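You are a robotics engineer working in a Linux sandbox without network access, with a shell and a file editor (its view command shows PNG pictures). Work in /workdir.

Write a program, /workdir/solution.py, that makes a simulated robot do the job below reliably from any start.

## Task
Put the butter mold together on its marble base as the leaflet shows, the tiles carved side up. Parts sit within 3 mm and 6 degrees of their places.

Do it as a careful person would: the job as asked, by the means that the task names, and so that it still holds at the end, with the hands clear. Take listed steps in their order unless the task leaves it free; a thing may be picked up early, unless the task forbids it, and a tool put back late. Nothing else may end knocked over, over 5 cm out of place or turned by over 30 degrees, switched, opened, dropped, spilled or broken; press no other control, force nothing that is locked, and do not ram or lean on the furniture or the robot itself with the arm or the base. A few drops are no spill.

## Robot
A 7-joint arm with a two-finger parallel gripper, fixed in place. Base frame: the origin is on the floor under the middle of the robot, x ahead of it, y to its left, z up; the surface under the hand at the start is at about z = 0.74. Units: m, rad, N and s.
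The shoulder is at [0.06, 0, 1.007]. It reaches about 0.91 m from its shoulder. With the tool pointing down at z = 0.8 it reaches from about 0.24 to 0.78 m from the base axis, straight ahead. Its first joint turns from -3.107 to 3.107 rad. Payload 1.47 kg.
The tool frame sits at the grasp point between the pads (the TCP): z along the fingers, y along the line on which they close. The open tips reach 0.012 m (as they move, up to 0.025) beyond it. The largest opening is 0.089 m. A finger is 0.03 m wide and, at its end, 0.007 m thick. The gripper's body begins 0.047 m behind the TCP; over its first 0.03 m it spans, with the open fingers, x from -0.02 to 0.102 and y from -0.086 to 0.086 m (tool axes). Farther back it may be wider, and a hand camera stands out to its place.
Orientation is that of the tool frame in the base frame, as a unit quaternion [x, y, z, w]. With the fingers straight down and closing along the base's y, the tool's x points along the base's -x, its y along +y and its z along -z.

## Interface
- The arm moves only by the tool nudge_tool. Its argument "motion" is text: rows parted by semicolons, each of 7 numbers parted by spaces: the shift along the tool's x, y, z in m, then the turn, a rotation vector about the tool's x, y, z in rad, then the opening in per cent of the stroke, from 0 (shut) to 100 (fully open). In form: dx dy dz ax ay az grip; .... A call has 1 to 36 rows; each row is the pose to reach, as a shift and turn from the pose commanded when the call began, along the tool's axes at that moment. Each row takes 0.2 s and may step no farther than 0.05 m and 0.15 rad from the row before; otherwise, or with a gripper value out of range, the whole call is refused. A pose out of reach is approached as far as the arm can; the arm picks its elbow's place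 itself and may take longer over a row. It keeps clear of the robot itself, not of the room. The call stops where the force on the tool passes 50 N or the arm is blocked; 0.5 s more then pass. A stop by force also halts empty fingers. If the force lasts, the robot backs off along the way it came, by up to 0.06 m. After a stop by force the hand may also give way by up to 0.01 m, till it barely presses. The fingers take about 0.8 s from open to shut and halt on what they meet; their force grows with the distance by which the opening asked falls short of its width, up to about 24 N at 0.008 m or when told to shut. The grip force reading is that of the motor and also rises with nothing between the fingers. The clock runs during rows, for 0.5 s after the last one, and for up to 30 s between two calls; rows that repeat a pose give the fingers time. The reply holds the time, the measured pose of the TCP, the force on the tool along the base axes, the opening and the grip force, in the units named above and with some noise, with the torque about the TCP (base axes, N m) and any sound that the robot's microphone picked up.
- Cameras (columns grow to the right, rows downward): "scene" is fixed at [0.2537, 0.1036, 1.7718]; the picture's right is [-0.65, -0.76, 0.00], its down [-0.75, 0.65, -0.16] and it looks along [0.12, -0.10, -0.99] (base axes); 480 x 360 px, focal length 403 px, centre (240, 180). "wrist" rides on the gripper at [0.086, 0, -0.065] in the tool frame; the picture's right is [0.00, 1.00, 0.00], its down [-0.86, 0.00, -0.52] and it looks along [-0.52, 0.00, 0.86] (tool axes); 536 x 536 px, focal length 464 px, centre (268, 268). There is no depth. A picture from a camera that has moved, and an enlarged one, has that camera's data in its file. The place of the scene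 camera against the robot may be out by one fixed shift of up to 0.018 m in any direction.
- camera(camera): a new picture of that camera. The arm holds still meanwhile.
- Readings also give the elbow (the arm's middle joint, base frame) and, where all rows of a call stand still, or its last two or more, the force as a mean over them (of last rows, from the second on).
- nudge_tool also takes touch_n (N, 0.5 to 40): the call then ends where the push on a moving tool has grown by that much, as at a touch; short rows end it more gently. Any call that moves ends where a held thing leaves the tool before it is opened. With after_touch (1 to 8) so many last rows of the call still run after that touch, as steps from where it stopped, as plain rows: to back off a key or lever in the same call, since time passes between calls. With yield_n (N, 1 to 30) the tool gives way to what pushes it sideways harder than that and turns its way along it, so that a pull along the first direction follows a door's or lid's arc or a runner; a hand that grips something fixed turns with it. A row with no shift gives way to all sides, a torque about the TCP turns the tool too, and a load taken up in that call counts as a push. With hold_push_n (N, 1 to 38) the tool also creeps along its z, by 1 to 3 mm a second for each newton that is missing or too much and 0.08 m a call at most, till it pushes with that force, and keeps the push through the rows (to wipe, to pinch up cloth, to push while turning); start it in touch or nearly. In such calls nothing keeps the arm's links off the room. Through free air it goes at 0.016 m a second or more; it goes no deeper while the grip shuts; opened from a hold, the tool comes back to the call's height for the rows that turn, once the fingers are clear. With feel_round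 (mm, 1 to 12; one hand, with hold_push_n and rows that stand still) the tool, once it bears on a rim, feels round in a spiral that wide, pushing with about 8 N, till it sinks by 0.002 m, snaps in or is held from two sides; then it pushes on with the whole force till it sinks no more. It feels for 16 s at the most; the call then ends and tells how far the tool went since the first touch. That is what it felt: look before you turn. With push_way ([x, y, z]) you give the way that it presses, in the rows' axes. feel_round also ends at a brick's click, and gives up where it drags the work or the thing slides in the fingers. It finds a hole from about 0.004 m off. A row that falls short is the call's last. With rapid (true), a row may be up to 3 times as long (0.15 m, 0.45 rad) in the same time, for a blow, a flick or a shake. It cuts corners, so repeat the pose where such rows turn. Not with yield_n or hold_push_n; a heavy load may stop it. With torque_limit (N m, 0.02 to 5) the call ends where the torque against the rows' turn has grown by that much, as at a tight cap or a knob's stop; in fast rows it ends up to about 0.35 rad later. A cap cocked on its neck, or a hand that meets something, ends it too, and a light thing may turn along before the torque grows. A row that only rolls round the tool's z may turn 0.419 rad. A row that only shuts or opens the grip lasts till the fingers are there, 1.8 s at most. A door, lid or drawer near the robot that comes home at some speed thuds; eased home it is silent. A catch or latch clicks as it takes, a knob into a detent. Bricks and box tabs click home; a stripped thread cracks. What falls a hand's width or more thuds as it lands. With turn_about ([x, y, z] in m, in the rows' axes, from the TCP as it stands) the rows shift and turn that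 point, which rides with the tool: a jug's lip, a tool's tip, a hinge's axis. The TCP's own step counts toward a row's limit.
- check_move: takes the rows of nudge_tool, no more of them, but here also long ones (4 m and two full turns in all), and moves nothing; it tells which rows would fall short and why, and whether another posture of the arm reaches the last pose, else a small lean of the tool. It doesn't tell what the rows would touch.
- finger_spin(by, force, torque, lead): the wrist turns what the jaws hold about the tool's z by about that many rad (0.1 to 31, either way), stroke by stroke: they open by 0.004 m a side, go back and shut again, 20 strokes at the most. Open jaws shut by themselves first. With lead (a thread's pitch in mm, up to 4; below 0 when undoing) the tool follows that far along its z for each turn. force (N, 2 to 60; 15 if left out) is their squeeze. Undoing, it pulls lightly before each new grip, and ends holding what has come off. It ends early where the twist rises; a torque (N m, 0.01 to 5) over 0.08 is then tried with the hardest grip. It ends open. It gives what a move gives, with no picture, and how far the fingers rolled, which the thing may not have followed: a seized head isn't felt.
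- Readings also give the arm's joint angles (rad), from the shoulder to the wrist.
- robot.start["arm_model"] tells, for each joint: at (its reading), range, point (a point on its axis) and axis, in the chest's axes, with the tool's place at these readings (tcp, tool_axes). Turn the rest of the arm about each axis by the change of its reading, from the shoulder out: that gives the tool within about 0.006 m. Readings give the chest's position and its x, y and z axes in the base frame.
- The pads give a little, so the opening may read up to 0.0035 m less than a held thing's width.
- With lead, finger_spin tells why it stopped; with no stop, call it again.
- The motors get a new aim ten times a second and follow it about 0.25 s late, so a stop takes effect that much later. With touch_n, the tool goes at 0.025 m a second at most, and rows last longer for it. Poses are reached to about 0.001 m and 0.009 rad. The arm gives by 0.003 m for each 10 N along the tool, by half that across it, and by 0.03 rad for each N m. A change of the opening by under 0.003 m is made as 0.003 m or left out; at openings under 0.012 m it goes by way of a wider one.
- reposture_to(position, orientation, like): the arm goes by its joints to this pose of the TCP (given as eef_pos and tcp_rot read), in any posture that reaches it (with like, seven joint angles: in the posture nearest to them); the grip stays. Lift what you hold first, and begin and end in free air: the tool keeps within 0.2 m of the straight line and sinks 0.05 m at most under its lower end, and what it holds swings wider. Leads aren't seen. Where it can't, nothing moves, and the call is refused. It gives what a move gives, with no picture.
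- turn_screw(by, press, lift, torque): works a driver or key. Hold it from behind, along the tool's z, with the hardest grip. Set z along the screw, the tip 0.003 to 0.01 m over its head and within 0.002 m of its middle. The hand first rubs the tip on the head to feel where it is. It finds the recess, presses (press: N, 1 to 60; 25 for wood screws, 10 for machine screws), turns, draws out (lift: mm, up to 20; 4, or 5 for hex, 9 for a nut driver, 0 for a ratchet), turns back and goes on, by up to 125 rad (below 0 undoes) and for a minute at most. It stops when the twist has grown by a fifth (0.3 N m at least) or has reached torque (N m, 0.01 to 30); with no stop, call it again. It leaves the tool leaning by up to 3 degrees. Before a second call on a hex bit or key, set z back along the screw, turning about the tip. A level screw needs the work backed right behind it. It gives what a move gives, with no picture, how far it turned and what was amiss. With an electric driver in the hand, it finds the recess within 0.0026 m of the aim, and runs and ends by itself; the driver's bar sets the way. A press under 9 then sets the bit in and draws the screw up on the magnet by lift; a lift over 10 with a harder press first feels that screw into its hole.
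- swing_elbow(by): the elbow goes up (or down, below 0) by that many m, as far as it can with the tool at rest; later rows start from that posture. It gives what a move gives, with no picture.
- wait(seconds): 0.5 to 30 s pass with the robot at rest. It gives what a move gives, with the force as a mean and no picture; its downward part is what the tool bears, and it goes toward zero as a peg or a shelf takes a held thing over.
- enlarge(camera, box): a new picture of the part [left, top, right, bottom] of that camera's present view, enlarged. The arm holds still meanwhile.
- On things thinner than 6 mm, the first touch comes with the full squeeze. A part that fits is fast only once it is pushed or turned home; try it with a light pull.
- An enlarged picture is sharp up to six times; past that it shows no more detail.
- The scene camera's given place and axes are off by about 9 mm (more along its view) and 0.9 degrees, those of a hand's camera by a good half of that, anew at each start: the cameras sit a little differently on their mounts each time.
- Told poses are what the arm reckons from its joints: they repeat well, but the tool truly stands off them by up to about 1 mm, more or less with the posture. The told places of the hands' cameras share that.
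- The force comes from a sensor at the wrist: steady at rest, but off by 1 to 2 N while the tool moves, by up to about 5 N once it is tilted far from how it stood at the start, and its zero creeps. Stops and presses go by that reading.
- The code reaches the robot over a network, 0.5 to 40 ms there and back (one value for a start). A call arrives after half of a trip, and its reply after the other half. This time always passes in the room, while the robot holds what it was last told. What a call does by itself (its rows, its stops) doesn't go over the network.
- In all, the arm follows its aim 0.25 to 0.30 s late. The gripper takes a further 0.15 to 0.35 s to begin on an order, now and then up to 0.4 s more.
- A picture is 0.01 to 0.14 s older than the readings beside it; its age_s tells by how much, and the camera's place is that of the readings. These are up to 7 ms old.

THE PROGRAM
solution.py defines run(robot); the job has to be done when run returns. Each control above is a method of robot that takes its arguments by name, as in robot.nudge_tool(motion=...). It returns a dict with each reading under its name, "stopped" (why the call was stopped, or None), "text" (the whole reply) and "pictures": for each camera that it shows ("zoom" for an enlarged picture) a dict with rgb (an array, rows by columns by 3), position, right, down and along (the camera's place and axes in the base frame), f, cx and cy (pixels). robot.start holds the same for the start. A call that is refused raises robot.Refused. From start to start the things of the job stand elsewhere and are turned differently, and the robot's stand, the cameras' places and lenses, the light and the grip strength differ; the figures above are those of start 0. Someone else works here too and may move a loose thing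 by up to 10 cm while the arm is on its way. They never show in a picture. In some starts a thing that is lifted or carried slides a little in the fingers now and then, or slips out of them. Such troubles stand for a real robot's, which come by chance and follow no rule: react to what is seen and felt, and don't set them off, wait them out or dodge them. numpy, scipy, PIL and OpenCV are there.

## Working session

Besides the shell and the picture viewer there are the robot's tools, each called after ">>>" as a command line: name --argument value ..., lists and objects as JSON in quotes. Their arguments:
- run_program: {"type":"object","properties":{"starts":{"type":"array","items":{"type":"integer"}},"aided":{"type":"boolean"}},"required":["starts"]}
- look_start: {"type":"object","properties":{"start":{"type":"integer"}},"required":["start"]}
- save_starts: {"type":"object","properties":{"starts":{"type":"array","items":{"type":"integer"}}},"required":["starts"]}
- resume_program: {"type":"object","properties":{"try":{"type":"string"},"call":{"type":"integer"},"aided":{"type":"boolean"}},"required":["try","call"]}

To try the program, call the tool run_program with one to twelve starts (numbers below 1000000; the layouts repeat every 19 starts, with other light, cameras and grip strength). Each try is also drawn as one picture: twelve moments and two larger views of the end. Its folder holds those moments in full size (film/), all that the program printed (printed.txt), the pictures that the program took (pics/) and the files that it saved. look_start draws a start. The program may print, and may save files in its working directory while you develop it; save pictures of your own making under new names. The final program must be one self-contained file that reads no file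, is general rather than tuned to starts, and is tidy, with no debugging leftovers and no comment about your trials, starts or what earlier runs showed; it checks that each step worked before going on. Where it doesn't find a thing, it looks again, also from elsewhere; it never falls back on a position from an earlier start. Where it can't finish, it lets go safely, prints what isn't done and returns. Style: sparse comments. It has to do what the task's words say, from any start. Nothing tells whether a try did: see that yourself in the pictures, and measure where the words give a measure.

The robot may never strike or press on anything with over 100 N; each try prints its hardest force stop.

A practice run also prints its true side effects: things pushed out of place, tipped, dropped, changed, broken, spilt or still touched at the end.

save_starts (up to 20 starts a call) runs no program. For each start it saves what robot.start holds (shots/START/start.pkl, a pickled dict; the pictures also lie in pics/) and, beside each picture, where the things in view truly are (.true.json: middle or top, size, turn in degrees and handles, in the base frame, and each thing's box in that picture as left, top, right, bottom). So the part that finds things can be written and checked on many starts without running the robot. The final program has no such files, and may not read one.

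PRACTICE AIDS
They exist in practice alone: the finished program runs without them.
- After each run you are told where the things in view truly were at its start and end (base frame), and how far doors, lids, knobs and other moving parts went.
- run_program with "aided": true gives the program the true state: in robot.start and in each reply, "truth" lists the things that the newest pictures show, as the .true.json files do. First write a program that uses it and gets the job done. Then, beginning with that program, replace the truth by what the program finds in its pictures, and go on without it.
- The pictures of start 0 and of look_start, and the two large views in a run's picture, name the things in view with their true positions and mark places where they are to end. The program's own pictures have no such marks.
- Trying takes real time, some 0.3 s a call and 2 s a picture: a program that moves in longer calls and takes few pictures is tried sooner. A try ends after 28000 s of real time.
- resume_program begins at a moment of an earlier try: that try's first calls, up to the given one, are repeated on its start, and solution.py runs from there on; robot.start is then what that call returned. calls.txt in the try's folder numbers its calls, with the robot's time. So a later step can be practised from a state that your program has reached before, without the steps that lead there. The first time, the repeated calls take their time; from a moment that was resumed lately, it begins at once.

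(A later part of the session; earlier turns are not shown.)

```bash
cd /workdir && cat src/45_plan.py && cat src/50_bench.py
```

```text
# ---------------------------------------------------------------- planning grasps

PICK_SPARES, RELEASE_SPARE = (0.016, 0.009), 0.008
FAIR, EXTRA_LEG = 2.6, 1.5
# A side looks the same upside down, but is kept the way up that it came.
FREE_TURNS = {**SYMMETRIES, "side": [np.eye(4)]}


def pinches(kind):
    """The boxes of a part that the pads can take between them, each with the axis on which they close."""
    shape = SHAPES[kind]
    if kind == "clamp":
        return [(shape.boxes[0], 0), (shape.boxes[0], 1), (np.array([[-20, -6, 18], [20, 6, 30]]) * MM, 2)]
    if kind == "presser":
        return [(shape.boxes[3], 1), (shape.boxes[1], 1), (np.array([[-67, -8, 0], [67, 8, 58]]) * MM, 2)]
    return [(np.array([shape.lo, shape.hi]), axis) for axis in range(3) if shape.hi[axis] - shape.lo[axis] < 0.07]


def transformed(poses, points):
    return points @ poses[:, :3, :3].transpose(0, 2, 1) + poses[:, None, :3, 3]


@lru_cache(None)
def hand_points(width, spare, boxes=None):
    """Points on the front and the flanks of the space that the hand takes up as it opens by spare."""
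    shut, wide = hand_shape(width).boxes[:boxes], hand_shape(width + spare).boxes[:boxes]
    points = []
    for i, (lo, hi) in enumerate(zip(np.minimum(shut[:, 0], wide[:, 0]), np.maximum(shut[:, 1], wide[:, 1]))):
        grid = lattice(lo, hi, 0.005 if i < 4 else 0.009 if i < 6 else 0.014 if i < 10 else 0.04)
        points.append(grid[(grid[:, 2] == hi[2]) | ((grid[:, 0] == lo[0]) | (grid[:, 0] == hi[0])) & (boxes is None)])
    return np.concatenate(points).astype(np.float32)


@lru_cache(None)
def grips(kind):
    """For each width: tool poses in the part's frame, their costs, and which of them are much alike."""
    shape, sets = SHAPES[kind], []
    for (lo, hi), axis in pinches(kind):
        middle, half, width = (lo + hi) / 2, (hi - lo) / 2, hi[axis] - lo[axis]
        tip, plane = tip_reach(width), [k for k in range(3) if k != axis]
        steps = [[i for i in range(-64, 65) if abs(i) < h + 16 and (abs(i) > h - 14 or i % 8 == 0)]
                 for h in half[plane] / MM]
        offsets = np.array(list(product(*steps))) * MM
        pad = np.array(list(product(np.linspace(-14, 14, 15), np.linspace(-7.5, 7.5, 8)))) * MM
        near = list(product((-0.015, 0, 0.015), (-width / 2 - 0.005, width / 2 + 0.005), tip - np.arange(3) * 0.012))
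        near += [(x, 0, z) for x, z in ((-0.012, tip - 0.054), (0.012, tip - 0.054), (-0.028, -0.043), (0.028, -0.043),
                                        (0.07, -0.056), (0.092, -0.056), (0.116, -0.056), (-0.056, -0.08))]
        most = np.prod(np.minimum(np.sort(2 * half[plane]), (0.016, 0.03))) / 0.016 / 0.03
        found = []
        for n, (sign, angle) in enumerate(product((-1, 1), np.arange(24) * np.pi / 12)):
            y, z = np.eye(3)[axis] * sign, np.array([np.cos(angle), np.sin(angle)]) @ np.eye(3)[plane]
            R = np.c_[np.cross(y, z), y, z]
            depth = (half[plane] - np.abs(offsets[:, None] + pad @ R[plane][:, ::2].T)).min(2)
            cover = np.clip(depth / 0.002 + 0.5, 0, 1).mean(1)
            at, cover = offsets[cover > 0.04], cover[cover > 0.04]
            poses = np.repeat(pose(middle - (tip - 0.0085) * z, R)[None], len(at), 0)
            poses[:, plane, 3] += at
            points = transformed(poses, np.array(near))[:, :, None]
            keep = ~((points > shape.boxes[:, 0] - MM) & (points < shape.boxes[:, 1] + MM)).all(3).any((1, 2))
            lever = np.abs(at @ np.eye(3)[plane, 0]) / (0.05 if half[0] > 0.03 or kind == "presser" else 0.025)
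            share = np.minimum(cover / most, 1)
            cost = 2 * (1 - share) ** 2 + 12 * np.maximum(0.35 - share, 0) + lever ** 2 + 0.3 * (1 - most) + 2 * width
            cost += 3 * np.maximum(-at @ z[plane] - half[plane] @ np.abs(z[plane]) + 0.012, 0)
            group = n * 10000 + np.round(at / 0.009) @ (100, 1)
            found.append([m[keep] for m in (poses.astype(np.float32), cost, group)])
        sets.append((round(width, 4), *map(np.concatenate, zip(*found))))
    return sets


@lru_cache(None)
def turns_needed(kind):
    """For each way of lying: the first way that looks the same, and how many quarter turns bring it upright."""
    alike = {up: min(list(UP).index(up_side(R @ S[:3, :3])) for S in FREE_TURNS[kind]) for up, R in UP.items()}
    count = {up: 0 for up in UP if alike[up] == 0}
    for level, up, to in product(range(3), UP, UP):
        if count.get(to) == level and any(abs(np.cross(UP[up][2], UP[to][2])[axis]) > 0.9 for _, axis in pinches(kind)):
            count.setdefault(up, level + 1)
    return {up: (list(UP)[alike[up]], count[up]) for up in UP}


class Relief:
    """The heights of what stands around a place, widened by some mm."""

    def __init__(self, bodies, table, middle, widen=2):
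        self.corner, self.height = middle[:2] - 0.3, np.full((600, 600), table - MM, np.float32)
        for corners in sorted((c for b in bodies for c in b.slices()), key=lambda c: c[:, 2].max()):
            hull = cv2.convexHull(np.round((corners[:, :2] - self.corner) / MM * 8).astype(np.int32))
            cv2.fillConvexPoly(self.height, hull, float(corners[:, 2].max()), shift=3)
        self.height = cv2.dilate(self.height, disc(widen))

    def clearance(self, points):
        cells = np.clip((points[..., :2] - self.corner) / MM + 0.5, 0, 599).astype(np.int32)
        return points[..., 2] - self.height[cells[..., 1], cells[..., 0]]


class Plan:
    """Take the part at grip (the tool in its frame) and bring it to goal: a seat, or a spot on the table."""

    def __init__(self, cost=np.inf, grip=None, width=0.0, spare=0.0, goal=None, turn=None, seating=False):
        self.cost, self.grip, self.width, self.spare = cost, grip, width, spare
        self.goal, self.turn, self.seating = goal, turn, seating

    def __lt__(self, other):
        return self.cost < other.cost


class Planner:
    def __init__(self, arm, floor):
        self.arm, self.floor, self.table, self.failed = arm, floor, floor.level, []

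    def overhang(self, points):
        """How far the points reach into a wall, or over other things by more than their height allows."""
        excess = self.floor.at(self.floor.depth, points) - np.minimum(0.42 * (points[..., 2] - self.table), 0.04)
        for normal, offset in self.floor.walls:
            excess = np.maximum(excess, points @ normal - offset)
        return np.maximum(excess.max(-1), 0)

    def stand(self, tools, points, relief, leaning):
        """What it costs to have these points of the hand at the poses; infinite where they would touch something."""
        cost, lean = np.full(len(tools), np.inf), hand_lean(tools)
        ok = (np.abs(tools[:, 2, 1]) < 0.55) & (lean > -0.6) & (lean < 1.35) & (radius_of(wrist_of(tools)) < 0.76)
        ok &= (tools[:, 2, :3] @ points[::7].T).min(1) + tools[:, 2, 3] > self.table - MM
        if ok.any():
            points = transformed(tools[ok], points)
            room = relief.clearance(points).min(1)
            tilt = leaning * (lean[ok] / 0.45) ** 2 + 0.1 * (lean[ok] < -0.1) + 4 * tools[ok, 2, 1] ** 2
            tight = 0.2 * np.clip(1 - room / 0.004, 0, 1) + np.sqrt(self.overhang(points[:, ::2]) / 0.003)
            cost[ok] = np.where(room < 1.1 * MM, np.inf, tilt + tight)
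        return cost

    def posture(self, tool):
        """What it costs the arm to reach a pose and to rise from it."""
        q, above = self.arm.joints(tool), self.arm.joints(shifted(tool, 0.04 * Z))
        if q is None or above is None or abs(q[6]) > 2.75 or min(q[3], above[3]) < 0.42:
            return np.inf
        wrist = self.arm.forward(q)[2][5] + 0.055 * np.array([X, -X, Y, -Y, -Z])
        if wrist[:, 2].min() < self.table + 0.07 or q[5] < 0.2 or above[5] > 1.85 or abs(q[4]) > 1.75:
            return np.inf
        elbow = 4 * max(0.8 - q[3], 0) ** 2 + 4 * max(q[3] - 2.9, 0)
        return elbow + 3 * max(abs(q[6]) - 2.2, 0) ** 2 + self.overhang(wrist) / 0.01

    def picks(self, kind, start, others):
        """The grasps with which the fingertips are free where the part lies, with their costs so far."""
        here, itself = (Relief(bodies, self.table, start[:3, 3]) for bodies in (others, [Body(kind, start)]))
        sets = []
        for (width, poses, cost, group), (i, spare) in product(grips(kind), enumerate(PICK_SPARES)):
            tools = start.astype(np.float32) @ poses
            tips = self.stand(tools, hand_points(width, spare, 2), here, 0.12)
            ends = [(x, y * (width + spare + 0.007), tip_reach(width + spare))
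                    for x in np.linspace(-0.015, 0.015, 7) for y in (-0.5, 0.5)]
            cost = cost + 3 * (itself.clearance(transformed(tools, np.array(ends))).min(1) < 0)
            order = np.argsort(cost + tips)[:np.isfinite(tips).sum()]
            order = order[np.argsort(group[order], kind="stable")]
            _, leaders, member = np.unique(group[order], return_index=True, return_inverse=True)
            whole = self.stand(tools[order[leaders]], hand_points(width, spare), here, 0.12)
            total = (cost + tips)[order] + (whole - tips[order[leaders]])[member] + 0.3 * i
            for T in self.failed:
                gap = np.abs(tools[order] - T)
                total += (gap[:, :3, 3].max(1) < 0.012) & (gap[:, :3, :3].max((1, 2)) < 0.15)
            order, total = order[np.isfinite(total)], total[np.isfinite(total)]
            sets.append((width, spare, poses[order], total, group[order]))
        return sets

    def carry(self, kind, start, picks, goal, others, seating):
        """The best single grasp that takes a part from start to goal, or to a pose that looks the same."""
        there, leaning, options = Relief(others, self.table, goal[:3, 3]), 1.4 if seating else 0.1, []
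        for (width, spare, poses, cost, group), turn in product(picks, FREE_TURNS[kind]):
            tools = (goal @ inv(turn)).astype(np.float32) @ poses
            total = cost + self.stand(tools, hand_points(width, RELEASE_SPARE, 2), there, leaning)
            order = np.argsort(total)[:np.isfinite(total).sum()]
            order = order[np.unique(group[order], return_index=True)[1]]
            total = cost[order] + self.stand(tools[order], hand_points(width, RELEASE_SPARE), there, leaning)
            options += [Plan(c, pose(T[:3, 3], nearest_rotation(T[:3, :3])), width, spare, goal, turn, seating)
                        for c, T in zip(total, poses[order].astype(float)) if np.isfinite(c)]
        best, known = Plan(), {}
        for plan in sorted(options):
            for tool in (start @ plan.grip, goal @ inv(plan.turn) @ plan.grip):
                key = tuple(np.round(tool[:3] * (30, 30, 30, 25)).ravel())
                if plan.cost < best.cost:
                    known[key] = known[key] if key in known else self.posture(tool)
                    plan.cost += known[key]
            best = min(best, plan)
        return best

    def spots(self, kind, up, near, others):
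        """Free places on the table for a part that lies one way, the roomiest for each heading."""
        rest = lying(kind, up)
        lo, hi = (f(apply(rest, box_corners(SHAPES[kind].boxes)), axis=(0, 1)) for f in (np.min, np.max))
        outline = np.pad(lattice(lo[:2], hi[:2], 0.012), ((0, 0), (0, 1)))
        taken = (~self.floor.free).astype(np.uint8)
        for corners in (c for b in others for c in b.corners):
            cv2.fillConvexPoly(taken, cv2.convexHull(self.floor.cells(corners)), 1)
        room = cv2.distanceTransform(1 - taken, cv2.DIST_L2, 5) * CELL
        places = np.argwhere(room[::5, ::5] > 0.025)[:, ::-1] * 5 * CELL + self.floor.corner
        places = np.c_[places, np.full(len(places), self.table)]
        for yaw in np.arange(12) * np.pi / 6 if len(places) else ():
            free = self.floor.at(room, places[:, None] + outline @ rot(Z * yaw).T).min(1)
            merit = (np.minimum(free, 0.07) - 0.25 * np.maximum(np.abs(radius_of(places) - 0.52) - 0.06, 0)
                     - 0.03 * np.linalg.norm(places - near, axis=1) - (free < 0.02))
            if merit.max() > -0.5:
                yield upright(*places[merit.argmax()], yaw) @ rest

    def way(self, kind, start, goal, others, legs, shifted_already=False):
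        """The first move of a good way to the seat, over the table if need be, at the cost of the whole way."""
        picks, ways = self.picks(kind, start, others), turns_needed(kind)
        best, (now, needed) = self.carry(kind, start, picks, goal, others, True), ways[up_side(start)]
        for turns in range(max(needed - 1, 0), needed + 1 - shifted_already):
            if best.cost < FAIR + 5 * (needed + turns) or legs <= max(turns, 1):
                break
            ups = [now] if turns == needed else {up for up, count in ways.values() if count == turns}
            firsts = [self.carry(kind, start, picks, spot, others, False)
                      for up in ups for spot in self.spots(kind, up, goal[:3, 3], others)]
            for plan in sorted(firsts)[:8]:
                if plan.cost + EXTRA_LEG < best.cost:
                    rest = self.way(kind, plan.goal, goal, others, legs - 1, turns == needed).cost
                    plan.cost += EXTRA_LEG + rest
                    best = min(best, plan)
                    if rest < 1.5 + 5 * turns:
                        break
        return best


# ---------------------------------------------------------------- keeping track of the bench

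TABLE = 0.74
SLOT_FLOOR = 0.005
EDGE_ROOM = 0.13
NAMES = {"tile": "carved tile", "side": "grooved side", "end": "end board", "divider": "thin divider",
         "clamp": "pinned clamp", "presser": "triple presser"}


def note(*words):
    pass


class Stuck(Exception):
    """The job cannot go on."""


class Slipped(Exception):
    """The part has left the fingers."""


class Bench:
    """What stands where, and the moves and pictures that tell it."""

    def __init__(self, robot):
        self.robot, self.arm, self.lens = robot, Arm(robot), Lens()
        self.table, self.base, self.holder, self.parts, self.planner = TABLE, None, None, [], None
        self.held, self.hold, self.grasp, self.held_width = None, None, None, 0.0
        self.headroom = 0.058
        eye, axis = (np.array(robot.start["pictures"]["scene"][key]) for key in ("position", "along"))
        self.middle = bearing(eye + axis * (self.table - eye[2]) / axis[2])

    def bodies(self, *but):
        return [b for b in [self.base, self.holder] + self.parts if b and b is not self.held and b not in but]

    def mold(self):
        return [self.base] + [p for p in self.parts if p.seat is not None]

    def seat_pose(self, kind, index):
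        return self.base.T @ seat_on_base(kind, index)

    def open_seats(self, kind):
        return [i for i in range(len(STEPS[kind][0])) if not any(p.kind == kind and p.seat == i for p in self.parts)]

    def missing(self, kind):
        return len(STEPS[kind][0]) - sum(p.kind == kind for p in self.parts)
< truncated lines 271-389 >
...s, self.arm.width)
        self.lens.learn_mount(inv(self.arm.measured()) @ view.told)
        return view

    def facing(self, target, yaw, lean, distance):
        """The tool pose from which the camera looks at a point, past what the hand holds."""
        camera = hand((0, 0, 0), yaw, lean) @ self.lens.mount
        ray = unit(camera[:3, 2] + 0.36 * bool(self.held) * camera[:3, 0])
        return hand(target - distance * ray - camera[:3, 3], yaw, lean)

    def can_stand(self, T):
        return self.arm.strain(T) == 0 and not (self.planner and self.planner.overhang(self.envelope(T)) > 0)

    def tour(self, poses):
        views = []
        if not self.held:
            if self.rise():
                self.travel(self.arm.aim)
            self.arm.opening = STROKE
        for T in filter(self.can_stand, poses):
            self.travel(T)
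            views.append(self.look())
            if self.held:
                views[-1].hide(Body(self.held.kind, self.hold))
        return views

    def overview(self, shift=0.0, fan=1.0):
        """Pictures of the whole workplace: the far part, then the near part."""
        middle = self.middle + shift
        way = fan if bearing(self.arm.aim[:3, 3]) < middle else -fan
        rows = [(middle + way * a, 0.34, 0.36, 0.85) for a in (-0.8, -0.4, 0, 0.4, 0.8)]
        rows += [(middle + way * a, 0.3, 0.32, 0.4) for a in (0.78, 0.26, -0.26, -0.78)]
        return self.tour(hand(polar(angle, radius, self.table + z), angle, lean) for angle, radius, z, lean in rows)

    def around(self, target, distance, count=4, skew=0.0):
        """Pictures of a place from sides as far apart as the arm and the room allow."""
        turns = skew + np.array([0, 0.4, -0.4, 0.8, -0.8, 1.3, -1.3, 1.8, -1.8, 2.3, -2.3])
        stands = [(turn, self.facing(target, bearing(target) + turn, lean, distance))
                  for turn, lean in product(turns, (0.1, -0.15, 0.45, 0.8))]
        stands = [(turn, T) for turn, T in stands if radius_of(wrist_of(T)) > 0.2 and self.can_stand(T)]
        rays, chosen = np.array([T[:3, :3] @ self.lens.mount[:3, 2] for _, T in stands]), [0] * bool(stands)
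        while len(chosen) < min(count, len(stands)):
            chosen.append((rays @ rays[chosen].T).max(1).argmin())
        way = 1 if wrap(hand_yaw(self.arm.aim) - bearing(target)) < 0 else -1
        return self.tour(stands[i][1] for i in sorted(chosen, key=lambda i: way * stands[i][0]))

    def circle_base(self):
        """Pictures of the base from all round, steep and near in turn with slanting and far."""
        top, poses = self.base.T[:3, 3] + Z * SLAB_TOP * MM, []
        way = 1 if bearing(self.arm.aim[:3, 3]) < bearing(top) else -1
        for i, turn in enumerate((2.1, 1.4, 0.6, 0, -0.6, -1.4, -2.1)):
            lean, distance, ahead = (0.2, 0.3, 0) if i % 2 == 0 else (0.85, 0.46, 0.12) if turn else (0.75, 0.46, 0.08)
            yaw = bearing(top) + way * turn
            poses.append(self.facing(top + ahead * rot(Z * yaw)[:, 0], yaw, lean, distance))
        return self.tour(poses)

    def survey(self):
        """Finds the base, calibrates the camera on it, and finds the parts."""
        self.line(self.in_the_open(bearing(self.arm.aim[:3, 3]) - hand_yaw(self.arm.aim)), 0.04)
        self.travel(self.in_the_open(0))
        for fan in (1, 0.75, 0.5):
            self.base, views = None, self.overview(fan=fan)
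            self.lens.balance(views[:5])
            self.base = find_base(views[:5], self.table) or find_base(views[5:], self.table)
            if self.base:
                views += self.circle_base()
                if calibrate(self.lens, self.base, views):
                    self.table = self.base.T[2, 3]
                    if self.fit_mold(views[-1]):
                        break
        else:
            raise Stuck("the marble base was not found")
        note("lens", untwist(self.lens.error) * 1000, self.base.T[:3, 3] * 1000)
        for _ in range(2):
            self.parts, self.holder = [], None
            self.take_stock(views)
            self.steady(views)
        self.planner = Planner(self.arm, Floor(views, self.table, self.base, self.bodies()))

    def take_stock(self, views):
        """Finds the holder, the boards in it and the parts that stand on the table."""
        for kind in ("side", "presser", "end", "divider", "tile", "clamp"):
            if kind == "end":
                self.holder = find_holder(views, self.table, self.base.centre, 0.6, self.bodies())
            if kind not in BOARDS:
                self.adopt(find(kind, self.missing(kind), views, self.table, self.base.centre, 0.6, self.bodies()))
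            elif self.holder:
                self.adopt(find(kind, 4, views, self.table + SLOT_FLOOR, self.holder.centre, 0.14, self.bodies()))

    def steady(self, views):
        """Corrects each picture's pose, which errs a little with the arm's posture, by the known things in it."""
        for view in views:
            fit = Fit(self.bodies(), [view], view.T, [0.001] * 3 + [0.003] * 3)
            if fit.support > 0.5 and fit.count > 150:
                view.told = inv(fit.D) @ view.told

    def adopt(self, found, least=0.45):
        for body, quality in sorted(found, key=lambda r: -r[1]):
            if quality > least and self.missing(body.kind) and not any(overlap(body, b) for b in self.bodies()):
                self.parts.append(body)
                self.claim_seat(body)
                note("  found", body.kind, body.centre * 1000, "up", body.T[2, :3], round(quality, 2))

    def claim_seat(self, part):
        """Counts a part as seated if it has dropped right into a seat."""
        for seat, turn in product(self.open_seats(part.kind), SYMMETRIES[part.kind]):
            ideal = Body(part.kind, self.seat_pose(part.kind, seat))
            if np.abs(Body(part.kind, part.T @ turn).corners - ideal.corners).max() < 1.6 * MM:
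                part.T, part.seat = ideal.T, seat
                note("  CLAIMED", part.kind, seat)
                return

    def squared(self, body, quality, views):
        """The body laid flat on the table, the holder or the slab, if it fits about as well that way."""
        for level in (0, SLOT_FLOOR, 0.016, SLAB_TOP * MM):
            flat = Body(body.kind, at_rest(body, self.table + level))
            if np.abs(flat.corners - body.corners).max() < 0.004:
                flat, fit = settle(flat, views, self.bodies(body), 0)
                if fit > quality - 0.08:
                    return flat, max(fit, quality) + 0.02
        return body, quality

    def pick_out(self, kind, views, middle, half, last, guesses):
        """Looks in the pictures for loose parts of a kind, whichever way they lie and on whatever."""
        found, along = [], last.T[:3, 0] if last else np.zeros(3)
        guessed = [settle(b, seen_in(b, views), self.bodies(), 0.006) for b in guesses if seen_in(b, views)]
        for body, quality in guessed + Hull(views, self.planner.floor, middle, half, self.bodies()).find(kind):
            if quality > 0.4:
                near = seen_in(body, views)
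                if kind in BOARDS and up_side(body.T) in ("+x", "-x"):
                    # A board is almost square; one that stands is taken to stand on its proper edge.
                    body.T = body.T @ spun(kind, Y, np.pi / 2)
                if kind == "side":
                    body.T = max((body.T @ S for S in SYMMETRIES[kind]), key=lambda T: 1.2 * T[2, 2] + T[:3, 0] @ along)
                body, quality = self.squared(body, quality, near)
                if kind == "tile":
                    body.T = carved_side_out(body, near, self.bodies())
                body.sure = True
                found.append((body, quality - 0.6 * (1 - footing(body, self.bodies(), self.table))))
        return found

    def hunt(self, kind, last=None, guesses=()):
        """Looks for missing parts: near where one last was, then everywhere, then both again from other sides."""
        found = []
        for stage, least in enumerate((0.72, 0.68, 0.55, 0.45)):
            local = stage % 2 == 0
            if not self.missing(kind) or local and last is None:
                continue
            note("  hunt", kind, stage, last and last.centre)
            if local:
                middle = np.r_[last.centre[:2], self.table + 0.02]
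                views = self.around(middle, 0.33 - 0.03 * stage, 4 + stage // 2, 0.1 * stage)
            else:
                middle = self.base.centre
                views = self.overview(0.2 * (stage - 2)) + self.around(middle, 0.42, 3)
            self.steady(views)
            if not local or self.holder and np.linalg.norm(self.holder.centre - middle) < 0.22:
                self.follow_holder(views, middle, 0.3 if local else 0.6)
            found += self.pick_out(kind, views, middle, 0.2 if local else 0.6, last, guesses)
            self.adopt(found, least)

    def follow_holder(self, views, middle, half):
        """Finds the holder anew if it no longer fits where it stood; the boards in it go along."""
        old, others = self.holder, self.bodies(self.holder)
        boards = [p for p in self.parts if old and p.kind in BOARDS and in_slot(p, old)]
        new, fit = settle(old, seen_in(old, views), others) if old and seen_in(old, views) else (None, 0)
        if fit < 0.6:
            others = [b for b in others if b not in boards]
            new = find_holder(views, self.table, middle, half, others, max(fit + 0.15, 0.4))
            note("  holder moved", new.centre * 1000, round(fit, 2)) if new else None
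        if new:
            for board in boards:
                board.T = new.T @ inv(old.T) @ board.T
            self.holder = new

    def lose(self, part, guesses=()):
        """Forgets where a part is and looks for it again."""
        usual = self.headroom
        self.headroom = max(np.ptp(part.corners[..., 2]), usual)
        self.parts.remove(part)
        self.hunt(part.kind, part, guesses)
        self.headroom = usual

    # ---- fitting

    def place_mold(self, T):
        self.base.T = upright(*apply(T, 0.04 * Z) - 0.04 * Z, heading(T))
        for part in self.mold()[1:]:
            part.T = self.seat_pose(part.kind, part.seat)

    def fit_mold(self, view, most=0.02):
        """Updates the pose of the base and of all that is seated on it; False if it has moved by more than most."""
        self.place_mold(shifted(self.base.T, Z * (self.table - self.base.T[2, 3]) / 2))
        mold = self.mold()
        blockers = self.bodies(*mold) + ([Body(self.held.kind, view.tool @ self.hold)] if self.held else [])
        frame, sigma = shifted(self.base.T, 0.04 * Z), [0.005, 0.005, 0.0007, 0.002, 0.002, 0.03]
        fits = [Fit(mold, [view], frame, sigma, blockers, reach) for reach in (None, [0.009, 0.009, 0, 0, 0, 0.05])]
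        fit = fits[int(fits[1].support > fits[0].support + 0.03)]
        note("  mold", fit.twist * 1000, round(fit.support, 2), fit.count) if np.abs(fit.twist[:3]).max() > MM or fit.support < 0.65 else None
        if fit.support < 0.42 or fit.count < 40 or np.linalg.norm(fit.twist[:2]) > most:
            return False
        self.place_mold(fit.D @ self.base.T)
        return True

    def find_mold(self):
        """Looks for the base, with all that is seated on it, around the place where it stood."""
        mold, frame, views = self.mold(), shifted(self.base.T, 0.04 * Z), []

        def fitted(T, spreads):
            D = T @ inv(frame)
            fit = Fit(moved(mold, D), views, T, [0.005, 0.005, 0.001, 0.002, 0.002, 0.05], spreads=spreads)
            return (fit.support - 0.3) * np.sqrt(fit.count), fit.D @ T, fit

        for distance, skew in ((0.44, 0), (0.36, 0.2)):
            views += self.around(self.base.centre, distance, 4, skew)
            guesses = [frame @ upright(x, y, 0, yaw)
                       for x, y in product((-0.08, 0, 0.08), repeat=2) for yaw in np.linspace(-0.5, 0.5, 5)]
            guesses = [search(moved(mold, T @ inv(frame)), views, T, [0.042, 0.042, 0, 0, 0, 0.13]) @ T
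                       for T in guesses] + [frame]
            guesses = [T for _, T, _ in sorted((fitted(T, (2.5,)) for T in guesses), key=lambda r: -r[0])[:3]]
            # The compartments look alike, so a fit may be out by one of them.
            guesses = [T @ pose(X * i * PITCH * MM) for T in guesses for i in (-1, 0, 1)]
            _, T, fit = max((fitted(T, SPREADS) for T in guesses), key=first)
            note("  find mold", untwist(inv(frame) @ T) * 1000, round(fit.support, 2), fit.count)
            if fit.support > 0.55 and fit.count > 300:
                return self.place_mold(T @ pose(-0.04 * Z))
        raise Stuck("the marble base is no longer to be seen")

    def fit_between_pads(self, body, view, starts, sigma, reach, blockers):
        """The best fit, with its merit, of a pinched part that may be shifted and turned in the plane of the pads."""
        pads, options = upright(*apply(view.tool, 0.017 * Z), hand_yaw(view.tool)), []
        for sunk in starts:
            fit = Fit(moved([body], pose(-sunk * Z)), [view], pads, sigma, blockers, reach)
            D = fit.D @ pose(-sunk * Z)
            wood = woodiness(moved([body], D)[0], [view], blockers)[0]
            merit = 0.55 * fit.cross_support + 0.45 * fit.support - 0.5 * (1 - wood)
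            fit.twist = untwist(inv(pads) @ D @ pads)
            merit -= 8 * abs(fit.twist[0]) + 0.1 * np.tanh(abs(fit.twist[4]) / 0.04)
            options.append((merit, inv(view.tool) @ D @ body.T, fit))
        return max(options, key=first)

    def fit_hold(self, view):
        """Updates the held part's pose in the hand, which is as it was grasped unless it has plainly slid."""
        body, mold = Body(self.held.kind, view.tool @ self.grasp), self.mold()
        sigma = [0.0007, 0.0004, 0.0005, 0.004, 0.006, 0.005]
        merit, self.hold, fit = max((self.fit_between_pads(body, view, [0], sigma, reach, mold)
                                     for reach in (None, [0, 0.001, 0, 0, 0, 0])), key=first)
        if fit.cross_support < 0.75:
            starts = np.arange(-4, 25, 4) * MM
            wide = max((self.fit_between_pads(body, view, starts, [x, 0.0003, 0.003, 0.003, turn / 2 + 0.01, 0.003],
                                              [x, 0, 0.002, 0, turn, 0], mold)
                        for x, turn in ((0.001, 0), (0.007, 0), (0.005, 0.35))), key=first)
            note("  hold", round(merit, 2), round(fit.cross_support, 2), "wide", wide[2].twist * 1000, round(wide[0], 2), round(wide[2].cross_support, 2)) if fit.cross_support < 0.5 or wide[0] > merit + 0.15 else None
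            slide = wide[2].twist
            plain = slide[2] < -2 * MM or abs(slide[4]) > 0.04 or np.linalg.norm(slide[:3]) > 4.2 * MM
            if plain and wide[0] > merit + 0.15:
                note("  SLID")
                self.grasp = self.hold = wide[1]
```

```bash
cd /workdir && cat src/60_job.py && cat src/20_parts.py
```

```text
# ---------------------------------------------------------------- the job

HOVER = 0.004
TAKES_PER_PART = 12


class Job(Bench):
    # ---- picking

    def choose(self, kind):
        """The part to move next, the seat that it is meant for, and how to move it."""
        parts = [p for p in self.parts if p.kind == kind and p.seat is None]
        seats = {s: self.seat_pose(kind, s) for s in self.open_seats(kind)}
        picks = {p: self.planner.picks(kind, p.T, self.bodies(p)) for p in parts}
        plans = {(p, s): self.planner.carry(kind, p.T, picks[p], seats[s], self.bodies(p), True)
                 for p, s in product(parts, seats)}

        def effort(pair):
            return min(plans[pair].cost, 20) + 0.3 * np.linalg.norm(pair[0].centre - seats[pair[1]][:3, 3])

        pairings = (list(zip(parts, order)) for order in permutations(seats))
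        for part, seat in sorted(min(pairings, key=lambda pairs: sum(map(effort, pairs))), key=effort):
            plan = plans[part, seat]
            if plan.cost > FAIR:
                plan = self.planner.way(kind, part.T, seats[seat], self.bodies(part), 4)
            if np.isfinite(plan.cost):
                return part, seat, plan
        raise Stuck("the next %s %s" % (NAMES[kind], "cannot be grasped where it lies" if parts else "was not found"))

    def confirm(self, part, view):
        """Fits a loose part to a close picture; True if it lies as the plan assumed."""
        others = self.bodies(part)
        seen, quality = settle(part, [view], others, 0.007)
        note("  seen", untwist(inv(part.T) @ seen.T) * 1000, round(quality, 2))
        if quality < (0.45 if part.sure else 0.68):
            self.lose(part, [seen])
            return False
        if part.kind == "tile":
            seen.T = carved_side_out(seen, [view], others)
        change = untwist(inv(part.T) @ seen.T)
        part.T = seen.T
        return np.linalg.norm(change[:3]) < 0.005 and np.linalg.norm(change[3:]) < 0.15

    def take(self, part, plan):
        """Looks at the part again and picks it up; False if that has to be planned anew."""
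        arm, grasp = self.arm, part.T @ plan.grip
        arm.opening = plan.width + plan.spare
        back = 0.15 * max(np.sin(hand_lean(grasp)), 0) * rot(Z * hand_yaw(grasp))[:, 0]
        stands = [self.off_walls(shifted(grasp, 0.09 * Z - share * back), 0.012) for share in (1, 0.7, 0.4, 0)]
        if self.travel(next(filter(self.can_stand, stands), stands[-1])):
            self.planner.failed.append(grasp)
            return False
        view = self.look()
        if not self.confirm(part, view):
            return False
        grasp = part.T @ plan.grip
        target = arm.aim_for(grasp, view.tool)
        above = self.lifted(target)
        path = arm.between(arm.aim, above, 0.005) + arm.between(above, target, 0.005)
        self.move(path, touch_n=5)
        arrived = np.linalg.norm((arm.measured() - grasp)[:3, 3]) < 0.0025
        note("  approach stopped", arm.force, (arm.measured() - grasp)[:3, 3] * 1000) if arm.reading["stopped"] or not arrived else None
        if arrived and np.ptp(part.corners[..., 2]) < 0.007:
            self.touch_down(plan)
        if arrived and self.pinch(part, plan):
            return True
        self.planner.failed.append(grasp)
        arm.grip(max(plan.width + plan.spare, arm.width))
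        self.move(self.rise(0.05))
        return False

    def touch_down(self, plan):
        """Sets the fingertips so that, as they shut, they sweep the surface on which a thin part lies."""
        arm, free = self.arm, self.arm.force[2]
        self.line(shifted(arm.aim, -0.007 * Z), MM, touch_n=3)
        note("  touch down", bool(arm.reading["stopped"]), arm.force, arm.measured()[2, 3] * 1000)
        arm.unload(free)
        self.move([shifted(arm.aim, Z * MM * np.round((tip_reach(plan.width) - tip_reach(arm.width)) / MM - 0.3))] * 2)

    def pinch(self, part, plan):
        """Shuts the fingers and checks, by their opening and by sight, that they have the part."""
        self.arm.grip(0)
        if not -0.004 < self.arm.width - plan.width < 0.002:
            note("  wrong width", self.arm.width * 1000)
            return False
        square = (SHAPES[part.kind].hi[0] * 2 + SHAPES[part.kind].hi[2]) / 2
        if part.kind in BOARDS and plan.width > 0.04 and (self.arm.width > square) != (plan.width > square):
            # Only the fingers can tell a board's width from its height.
            part.T = part.T @ spun(part.kind, Y, np.pi / 2)
            note("  other edges", self.arm.width * 1000)
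            return False
        view, others = self.look(), self.bodies(part)
        off = untwist(inv(part.T @ plan.grip) @ view.tool)
        body = Body(part.kind, view.tool @ twist([-off[0], 0, -off[2], 0, -off[4], 0]) @ inv(plan.grip) @ plan.turn)
        sigma = [0.0004, 0.0006, 0.004, 0.006, 0.005]
        merit, hold, fit = max((self.fit_between_pads(body, view, [0], [x, *sigma], [2 * x, y, 0, 0, 0, 0], others)
                                for x, y in ((0.0007, 0), (0.002, 0.001), (0.01, 0.001))), key=first)
        note("  pinch", round(self.arm.width * 1000, 1), fit.twist * 1000, round(merit, 2), fit.count)
        if merit < 0.05 and fit.count > 20:
            return False
        self.grasp = self.hold = hold
        self.held, self.held_width = part, self.arm.width
        return True

    # ---- placing

    def release(self):
        self.held.T, self.held.sure = self.arm.measured() @ self.hold, False
        self.held = None
        self.arm.grip(self.held_width + RELEASE_SPARE)
        self.move(self.rise(0.08))
        self.arm.resume()

    def align(self, kind, seat):
        """Brings the held part just over its seat, by sight."""
        arm, entry = self.arm, STEPS[kind][1] * MM
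        for _ in range(3):
            self.travel(shifted(self.seat_pose(kind, seat), Z * (entry + 0.04)) @ inv(self.hold))
            view = self.look()
            self.fit_hold(view)
            if self.fit_mold(view, 0.005):
                break
            self.find_mold()
        for step in range(4):
            want = shifted(self.seat_pose(kind, seat), Z * (entry + HOVER)) @ inv(self.hold)
            target = arm.aim_for(want, view.tool, self.hold[:3, 3])
            error = untwist(inv(arm.aim) @ target)
            note("  steer", (apply(want, self.hold[:3, 3]) - apply(view.tool, self.hold[:3, 3])) * 1000, np.degrees(rotvec(want[:3, :3] @ view.tool[:3, :3].T)))
            if step and np.abs(target - arm.aim)[:2, 3].max() < MM / 2 and not np.any(np.abs(error[3:]) > 1e-4):
                break
            self.move(arm.between(arm.aim, target, 0.01) + [target], touch_n=5)
            if step < 2 or np.linalg.norm(error[:3]) > 0.002:
                view = self.look()
                self.fit_hold(view)
                self.fit_mold(view)
            else:
                break

    def descend(self, bottom, force):
        """Goes down till something stops the hand; returns how far it then is above the bottom."""
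        left = self.arm.measured()[2, 3] - bottom
        self.line(shifted(self.arm.aim, -Z * max(left + 0.003, MM)), 0.002 if left < 0.025 else 0.003, touch_n=force)
        note("  down", round((self.arm.measured()[2, 3] - bottom) * 1000, 1), self.arm.force)
        return self.arm.measured()[2, 3] - bottom

    def rub(self, effort):
        """Moves a caught part round under a light push: in a small circle, a wider one, or a spiral."""
        arm, down = self.arm, (-self.arm.aim[2, :3]).tolist()
        if effort < 2:
            ring = [np.round((1.2 + effort) * rot(Z * a)[:, 0]) * MM for a in np.arange(20) * np.pi / 8]
            self.move([shifted(arm.aim, d) for d in ring] + [arm.aim] * 2, hold_push_n=6, push_way=down)
        else:
            self.move([arm.aim] * 3, hold_push_n=8, feel_round=3, push_way=down)
        note("  felt", effort, arm.force, (arm.reading["stopped"] or "")[18:70])

    def lower(self, kind, seat):
        """Lets the held part down into its seat; True once it is down."""
        free, bottom = self.arm.force[2], (self.seat_pose(kind, seat) @ inv(self.hold))[2, 3]
        left, effort = self.descend(bottom, 4), 0
        while effort < 3 and left > (min(0.45 * STEPS[kind][1], 4) if effort < 2 else 4) * MM:
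            self.rub(effort)
            self.arm.unload(free)
            before, left = left, self.descend(bottom, 6)
            effort += before - left < 0.004
        return left < 0.006

    def insert(self, part, seat):
        for _ in range(3):
            self.align(part.kind, seat)
            if self.lower(part.kind, seat):
                self.release()
                return self.check_seat(part, seat)
            self.find_mold()
        self.put_aside()

    def check_seat(self, part, seat):
        """Counts the part as seated if it shows there: plainly in one picture, or else in several."""
        views = [self.look()]
        if not self.fit_mold(views[0]):
            self.find_mold()
            views = []
        ideal = Body(part.kind, self.seat_pose(part.kind, seat))
        fit, astray = self.fit_seat(ideal, views, self.bodies(part))
        if astray or fit.support < 0.8 or fit.cross_support < 0.55:
            views += self.around(ideal.centre, 0.26, 3)
            self.steady(views)
            fit, astray = self.fit_seat(ideal, views, self.bodies(part))
        if astray:
            part.T, part.sure = astray.T, True
        elif fit.support > 0.5:
            part.T, part.seat = ideal.T, seat
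        else:
            self.lose(part, [ideal])

    def fit_seat(self, ideal, views, others):
        """How a seated part fits the pictures, and the part as it stands proud or askew if that fits better."""
        frame = upright(*ideal.centre, heading(ideal.T))
        there = Fit([ideal], views, frame, [0.0005, 0.0005, 0.0004, 0.004, 0.004, 0.01], others,
                    [0.0007, 0.0007, 0, 0, 0, 0])
        free = max((Fit([ideal], views, frame, [0.01, 0.003, 0.006, 0.08, 0.08, 0.05], others, reach) for reach in
                    ([0.003, 0.003, 0.007, 0, 0, 0], [0.024, 0.002, 0.003, 0, 0, 0])), key=lambda fit: fit.support)
        seen = moved([ideal], free.D)[0]
        off = (seen.corners - ideal.corners)[..., 2].max() > 2.2 * MM or np.linalg.norm(free.twist[:2]) > 2.5 * MM
        note("  seated", round(there.support, 2), round(there.cross_support, 2), len(views), "free", free.twist * 1000, "OFF" if off else "", round(free.support, 2))
        return there, seen if off and free.support > max(there.support + 0.07, 0.6) else None

    def set_down(self, goal):
        part = self.held
        self.travel(goal @ inv(self.hold))
        view = self.look()
        self.fit_hold(view)
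        target = self.arm.aim_for(goal @ inv(self.hold), view.tool, self.hold[:3, 3])
        above = shifted(target, Z * (self.arm.aim[2, 3] - target[2, 3]))
        self.line(above, 0.01)
        if not self.line(shifted(target, 0.01 * Z), 0.005, touch_n=4):
            self.line(shifted(target, -0.015 * Z), 0.002, touch_n=3)
        note("  set down", bool(self.arm.reading["stopped"]), (self.arm.measured() - target)[:3, 3] * 1000, self.arm.force)
        self.release()
        part.T = at_rest(part, self.table)

    def put_aside(self):
        """Stands the held part on the table, as it hangs in the hand."""
        part, T = self.held, self.arm.measured() @ self.hold

        def effort(spot):
            tool = spot @ inv(self.hold)
            return (min(self.planner.posture(tool), 50) + np.linalg.norm(untwist(inv(T) @ spot))
                    + self.planner.overhang(self.envelope(tool)) / 0.003)

        spots = self.planner.spots(part.kind, up_side(T), T[:3, 3], self.bodies())
        self.set_down(min(spots, key=effort, default=part.T))

    def step(self, kind):
        part, seat, plan = self.choose(kind)
        note(kind, part.centre * 1000, "seat", seat if plan.seating else None, "cost %.1f" % plan.cost, "lean %.0f > %.0f" % tuple(np.degrees([hand_lean(part.T @ plan.grip), hand_lean(plan.goal @ inv(plan.turn) @ plan.grip)])), up_side(part.T), up_side(plan.goal), "w%.0f" % (plan.width * 1000), "t", self.arm.reading["time"])
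        try:
            if self.take(part, plan):
                self.leave_edge()
                if plan.seating:
                    self.insert(part, seat)
                else:
                    self.set_down(plan.goal)
        except Slipped:
            back = Body(kind, part.T)
            part.T, self.held = self.arm.measured() @ self.hold, None
            note("  SLIPPED", part.centre * 1000)
            self.lose(part, [back])

    def work(self):
        self.survey()
        for kind in STEPS:
            self.hunt(kind)
        for kind in STEPS:
            for _ in range(TAKES_PER_PART * len(STEPS[kind][0])):
                if self.open_seats(kind):
                    self.step(kind)
            if self.open_seats(kind):
                raise Stuck("the next %s would not go in" % NAMES[kind])
        self.inspect()

    def inspect(self):
        """A last look at the whole mold."""
        for view in self.around(self.base.centre + 0.04 * Z, 0.3, 1):
            if not self.fit_mold(view):
                print("The finished mold does not look as it should.")

    def withdraw(self):
        """Lets go of whatever is held and takes the hand away."""
        try:
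            if self.held:
                self.put_aside()
        except Slipped:
            self.held = None
        self.move(self.rise(0.05) or [self.arm.aim])


def run(robot):
    job = Job(robot)
    try:
        job.work()
    except (Stuck, robot.Refused) as trouble:
        left = ["%d x %s" % (len(job.open_seats(kind)), NAMES[kind]) for kind in STEPS if job.open_seats(kind)]
        print("Not finished, because %s. Still to be placed: %s." % (trouble, ", ".join(left)))
    job.withdraw()

# ---------------------------------------------------------------- the kit (mm; origin under the middle)

SLAB_TOP, RECESS_DEPTH, PITCH, PIN_X, PIN_Y, END_X, WALL = 22.0, 3.0, 47.0, 89.0, 27.5, 72.5, 48.0


def base_shape():
    s = Shape(2.5)
    s.solid((-120, -60, 0), (120, 60, SLAB_TOP - RECESS_DEPTH))
    s.rim(rectangle(0, 0, 120, 60), SLAB_TOP)
    for i in (-1, 0, 1):
        s.rim(rectangle(i * PITCH, 0, 21, 21), SLAB_TOP)
    for i in (-1, 1):
        s.solid((-120, min(21 * i, 60 * i), 0), (120, max(21 * i, 60 * i), SLAB_TOP))
        s.solid((min(68 * i, 120 * i), -60, 0), (max(68 * i, 120 * i), 60, SLAB_TOP))
        for j in (-1, 1):
            s.pin(i * PIN_X, j * PIN_Y, SLAB_TOP, SLAB_TOP + 11, 2.75)
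            s.solid((i * PIN_X - 1.5, j * PIN_Y - 1.5, SLAB_TOP), (i * PIN_X + 1.5, j * PIN_Y + 1.5, SLAB_TOP + 14))
    return s.done()


def side_shape():
    """The grooves face -y."""
    s = Shape()
    grooves = [(-END_X, 4.95), (-PITCH / 2, 2.9), (PITCH / 2, 2.9), (END_X, 4.95)]
    outline = [(-99, -6.5)]
    for x, half in grooves:
        outline += [(x - half, -6.5), (x - half, -2.7), (x + half, -2.7), (x + half, -6.5)]
    s.prism(outline + [(99, -6.5), (99, 6.5), (-99, 6.5)], 0, WALL)
    s.solid((-99, -2.7, 0), (99, 6.5, WALL))
    cuts = [-99] + [x + k * half for x, half in grooves for k in (-1, 1)] + [99]
    for x0, x1 in zip(cuts[::2], cuts[1::2]):
        s.solid((x0, -6.5, 0), (x1, 6.5, WALL))
    for i in (-1, 1):
        s.hole(i * PIN_X, 0, WALL, 3.15)
        s.hole(i * PIN_X, 0, 0, 3.15, -Z)
    return s.done()


def block_shape(x, y, z, radius):
    s = Shape(1.4, 14)
    s.box((-x / 2, -y / 2, 0), (x / 2, y / 2, z), radius)
    return s.done()


def clamp_shape():
    s = Shape(1.4, 12)
    s.box((-34, -6, 18), (34, 6, 30), 1.9)
    for i in (-1, 1):
        s.pin(i * PIN_Y, 0, 2, 18, 2.8)
        s.solid((i * PIN_Y - 1.5, -1.5, 0), (i * PIN_Y + 1.5, 1.5, 2))
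    return s.done()


def presser_shape():
    s = Shape()
    for i in (-1, 0, 1):
        s.box((i * PITCH - 20.3, -20.3, 0), (i * PITCH + 20.3, 20.3, 40), 1.5)
    s.box((-70, -11, 40), (70, 11, 58), 4.0)
    return s.done()


def holder_shape():
    s = Shape(3.0)
    s.solid((-120, -40, 0), (120, 40, 5))
    slots = [(-20, 3.25), (20, 3.25), (60, 5.3), (100, 5.3)]
    cuts = [-120] + [x + k * half for x, half in slots for k in (-1, 1)] + [120]
    for x0, x1 in zip(cuts[::2], cuts[1::2]):
        s.solid((x0, -40, 0), (x1, 40, 16))
        s.rim(rectangle((x0 + x1) / 2, 0, (x1 - x0) / 2, 40), 16)
    for x, y in product((-100, -60), (-PIN_Y, PIN_Y)):
        s.hole(x, y, 16, 3.9)
    return s.done()


SHAPES = {
    "base": base_shape(),
    "holder": holder_shape(),
    "tile": block_shape(40.8, 40.8, 16, 1.0),
    "side": side_shape(),
    "end": block_shape(49.2, 9, 48, 0.8),
    "divider": block_shape(49.2, 5, 48, 0.6),
    "clamp": clamp_shape(),
    "presser": presser_shape(),
}


def spun(kind, axis, angle=np.pi):
    middle = Z * SHAPES[kind].hi[2] / 2
    return pose(middle) @ pose(R=rot(axis * angle)) @ pose(-middle)


BOARDS = ("end", "divider")
SYMMETRIES = {
    "tile": [spun("tile", Z, k * np.pi / 2) for k in range(4)],
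    "side": [np.eye(4), spun("side", Y)],
    "end": [np.eye(4)] + [spun("end", axis) for axis in (X, Y, Z)],
    "divider": [np.eye(4)] + [spun("divider", axis) for axis in (X, Y, Z)],
    "clamp": [np.eye(4), spun("clamp", Z)],
    "presser": [np.eye(4), spun("presser", Z)],
}

# The leaflet's steps: each kind's seats (x, y, z over the slab, turn) and how far a part slides in.
STEPS = {
    "tile": ([(i * PITCH, 0, -RECESS_DEPTH, 0) for i in (-1, 0, 1)], RECESS_DEPTH),
    "side": ([(0, PIN_Y, 0, 0), (0, -PIN_Y, 0, np.pi)], 14.0),
    "end": ([(i * END_X, 0, 0, np.pi / 2) for i in (-1, 1)], WALL),
    "divider": ([(i * PITCH / 2, 0, 0, np.pi / 2) for i in (-1, 1)], WALL),
    "clamp": ([(i * PIN_X, 0, WALL - 18, np.pi / 2) for i in (-1, 1)], 18.0),
    "presser": ([(0, 0, 16 - RECESS_DEPTH, 0)], WALL - 16 + RECESS_DEPTH),
}


def seat_on_base(kind, index):
    x, y, z, turn = STEPS[kind][0][index]
    return upright(x * MM, y * MM, (z + SLAB_TOP) * MM, turn)


# Ways in which a part can lie, by the body axis that points up.
UP = {"+z": np.eye(3), "-z": rot(X * np.pi), "+y": rot(X * np.pi / 2), "-y": rot(-X * np.pi / 2),
      "+x": rot(-Y * np.pi / 2), "-x": rot(Y * np.pi / 2)}


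def up_side(T):
    return max(UP, key=lambda up: UP[up][2] @ T[2, :3])


def lying(kind, up):
    """The pose of a part that lies on the level z = 0 with its middle over the origin."""
    corners = box_corners(SHAPES[kind].boxes).reshape(-1, 3) @ UP[up].T
    lo, hi = corners.min(0), corners.max(0)
    return pose((-(lo[0] + hi[0]) / 2, -(lo[1] + hi[1]) / 2, -lo[2]), UP[up])


def at_rest(body, level):
    """The nearest pose in which a body lies squarely on a level."""
    rest = lying(body.kind, up_side(body.T))
    turn = body.T[:3, :3] @ rest[:3, :3].T
    return upright(*body.centre[:2], level, np.arctan2(turn[1, 0] - turn[0, 1], turn[0, 0] + turn[1, 1])) @ rest


def tip_reach(opening):
    return np.interp(opening / MM, [0, 13, 30.7, 40.8, 48.8, 57.9, 70.7, 88.8],
                     [24.5, 25.5, 25.3, 24.4, 23.2, 21.7, 18.6, 12.5]) * MM


def hand_shape(opening):
    """The gripper in the tool frame; its first six boxes are the fingers."""
    s, half, tip = Shape(), opening / MM / 2, tip_reach(opening) / MM
    for x, thick, z0, z1 in ((15, 7.5, tip - 17, tip), (16, 14, tip - 38, tip - 17), (16, 24, tip - 58, tip - 38)):
        s.solid((-x, half, z0), (x, half + thick, z1))
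        s.solid((-x, -half - thick, z0), (x, -half, z1))
    span = np.interp(half, [10, 27.5, 44.5], [60, 74, 86])
    s.solid((-12, -span, -90), (12, span, tip - 58))
    s.solid((-26, -50, -85), (26, 50, -47))
    s.solid((-54, -54, -170), (46, 54, -85))
    s.solid((70, -18, -110), (114, 18, -62))
    s.solid((-42, -42, -300), (42, 42, -170))
    return s.done()


class Body:
    def __init__(self, kind, T, shape=None):
        self.kind, self.shape, self.T = kind, shape or SHAPES[kind], T
        self.seat, self.sure = None, False

    @property
    def centre(self):
        return apply(self.T, (self.shape.lo + self.shape.hi) / 2)

    @property
    def corners(self):
        return apply(self.T, box_corners(self.shape.boxes))

    def slices(self):
        """The corners of its boxes, those of a tilted body cut into steps."""
        if np.abs(self.T[2, :3]).max() > 0.998:
            return self.corners
        cuts = [np.linspace(lo, hi, 5).T for lo, hi in self.shape.boxes]
        cells = [[c[range(3), i], c[range(3), np.add(i, 1)]] for c in cuts for i in product(range(4), repeat=3)]
        return apply(self.T, box_corners(np.array(cells)))
```

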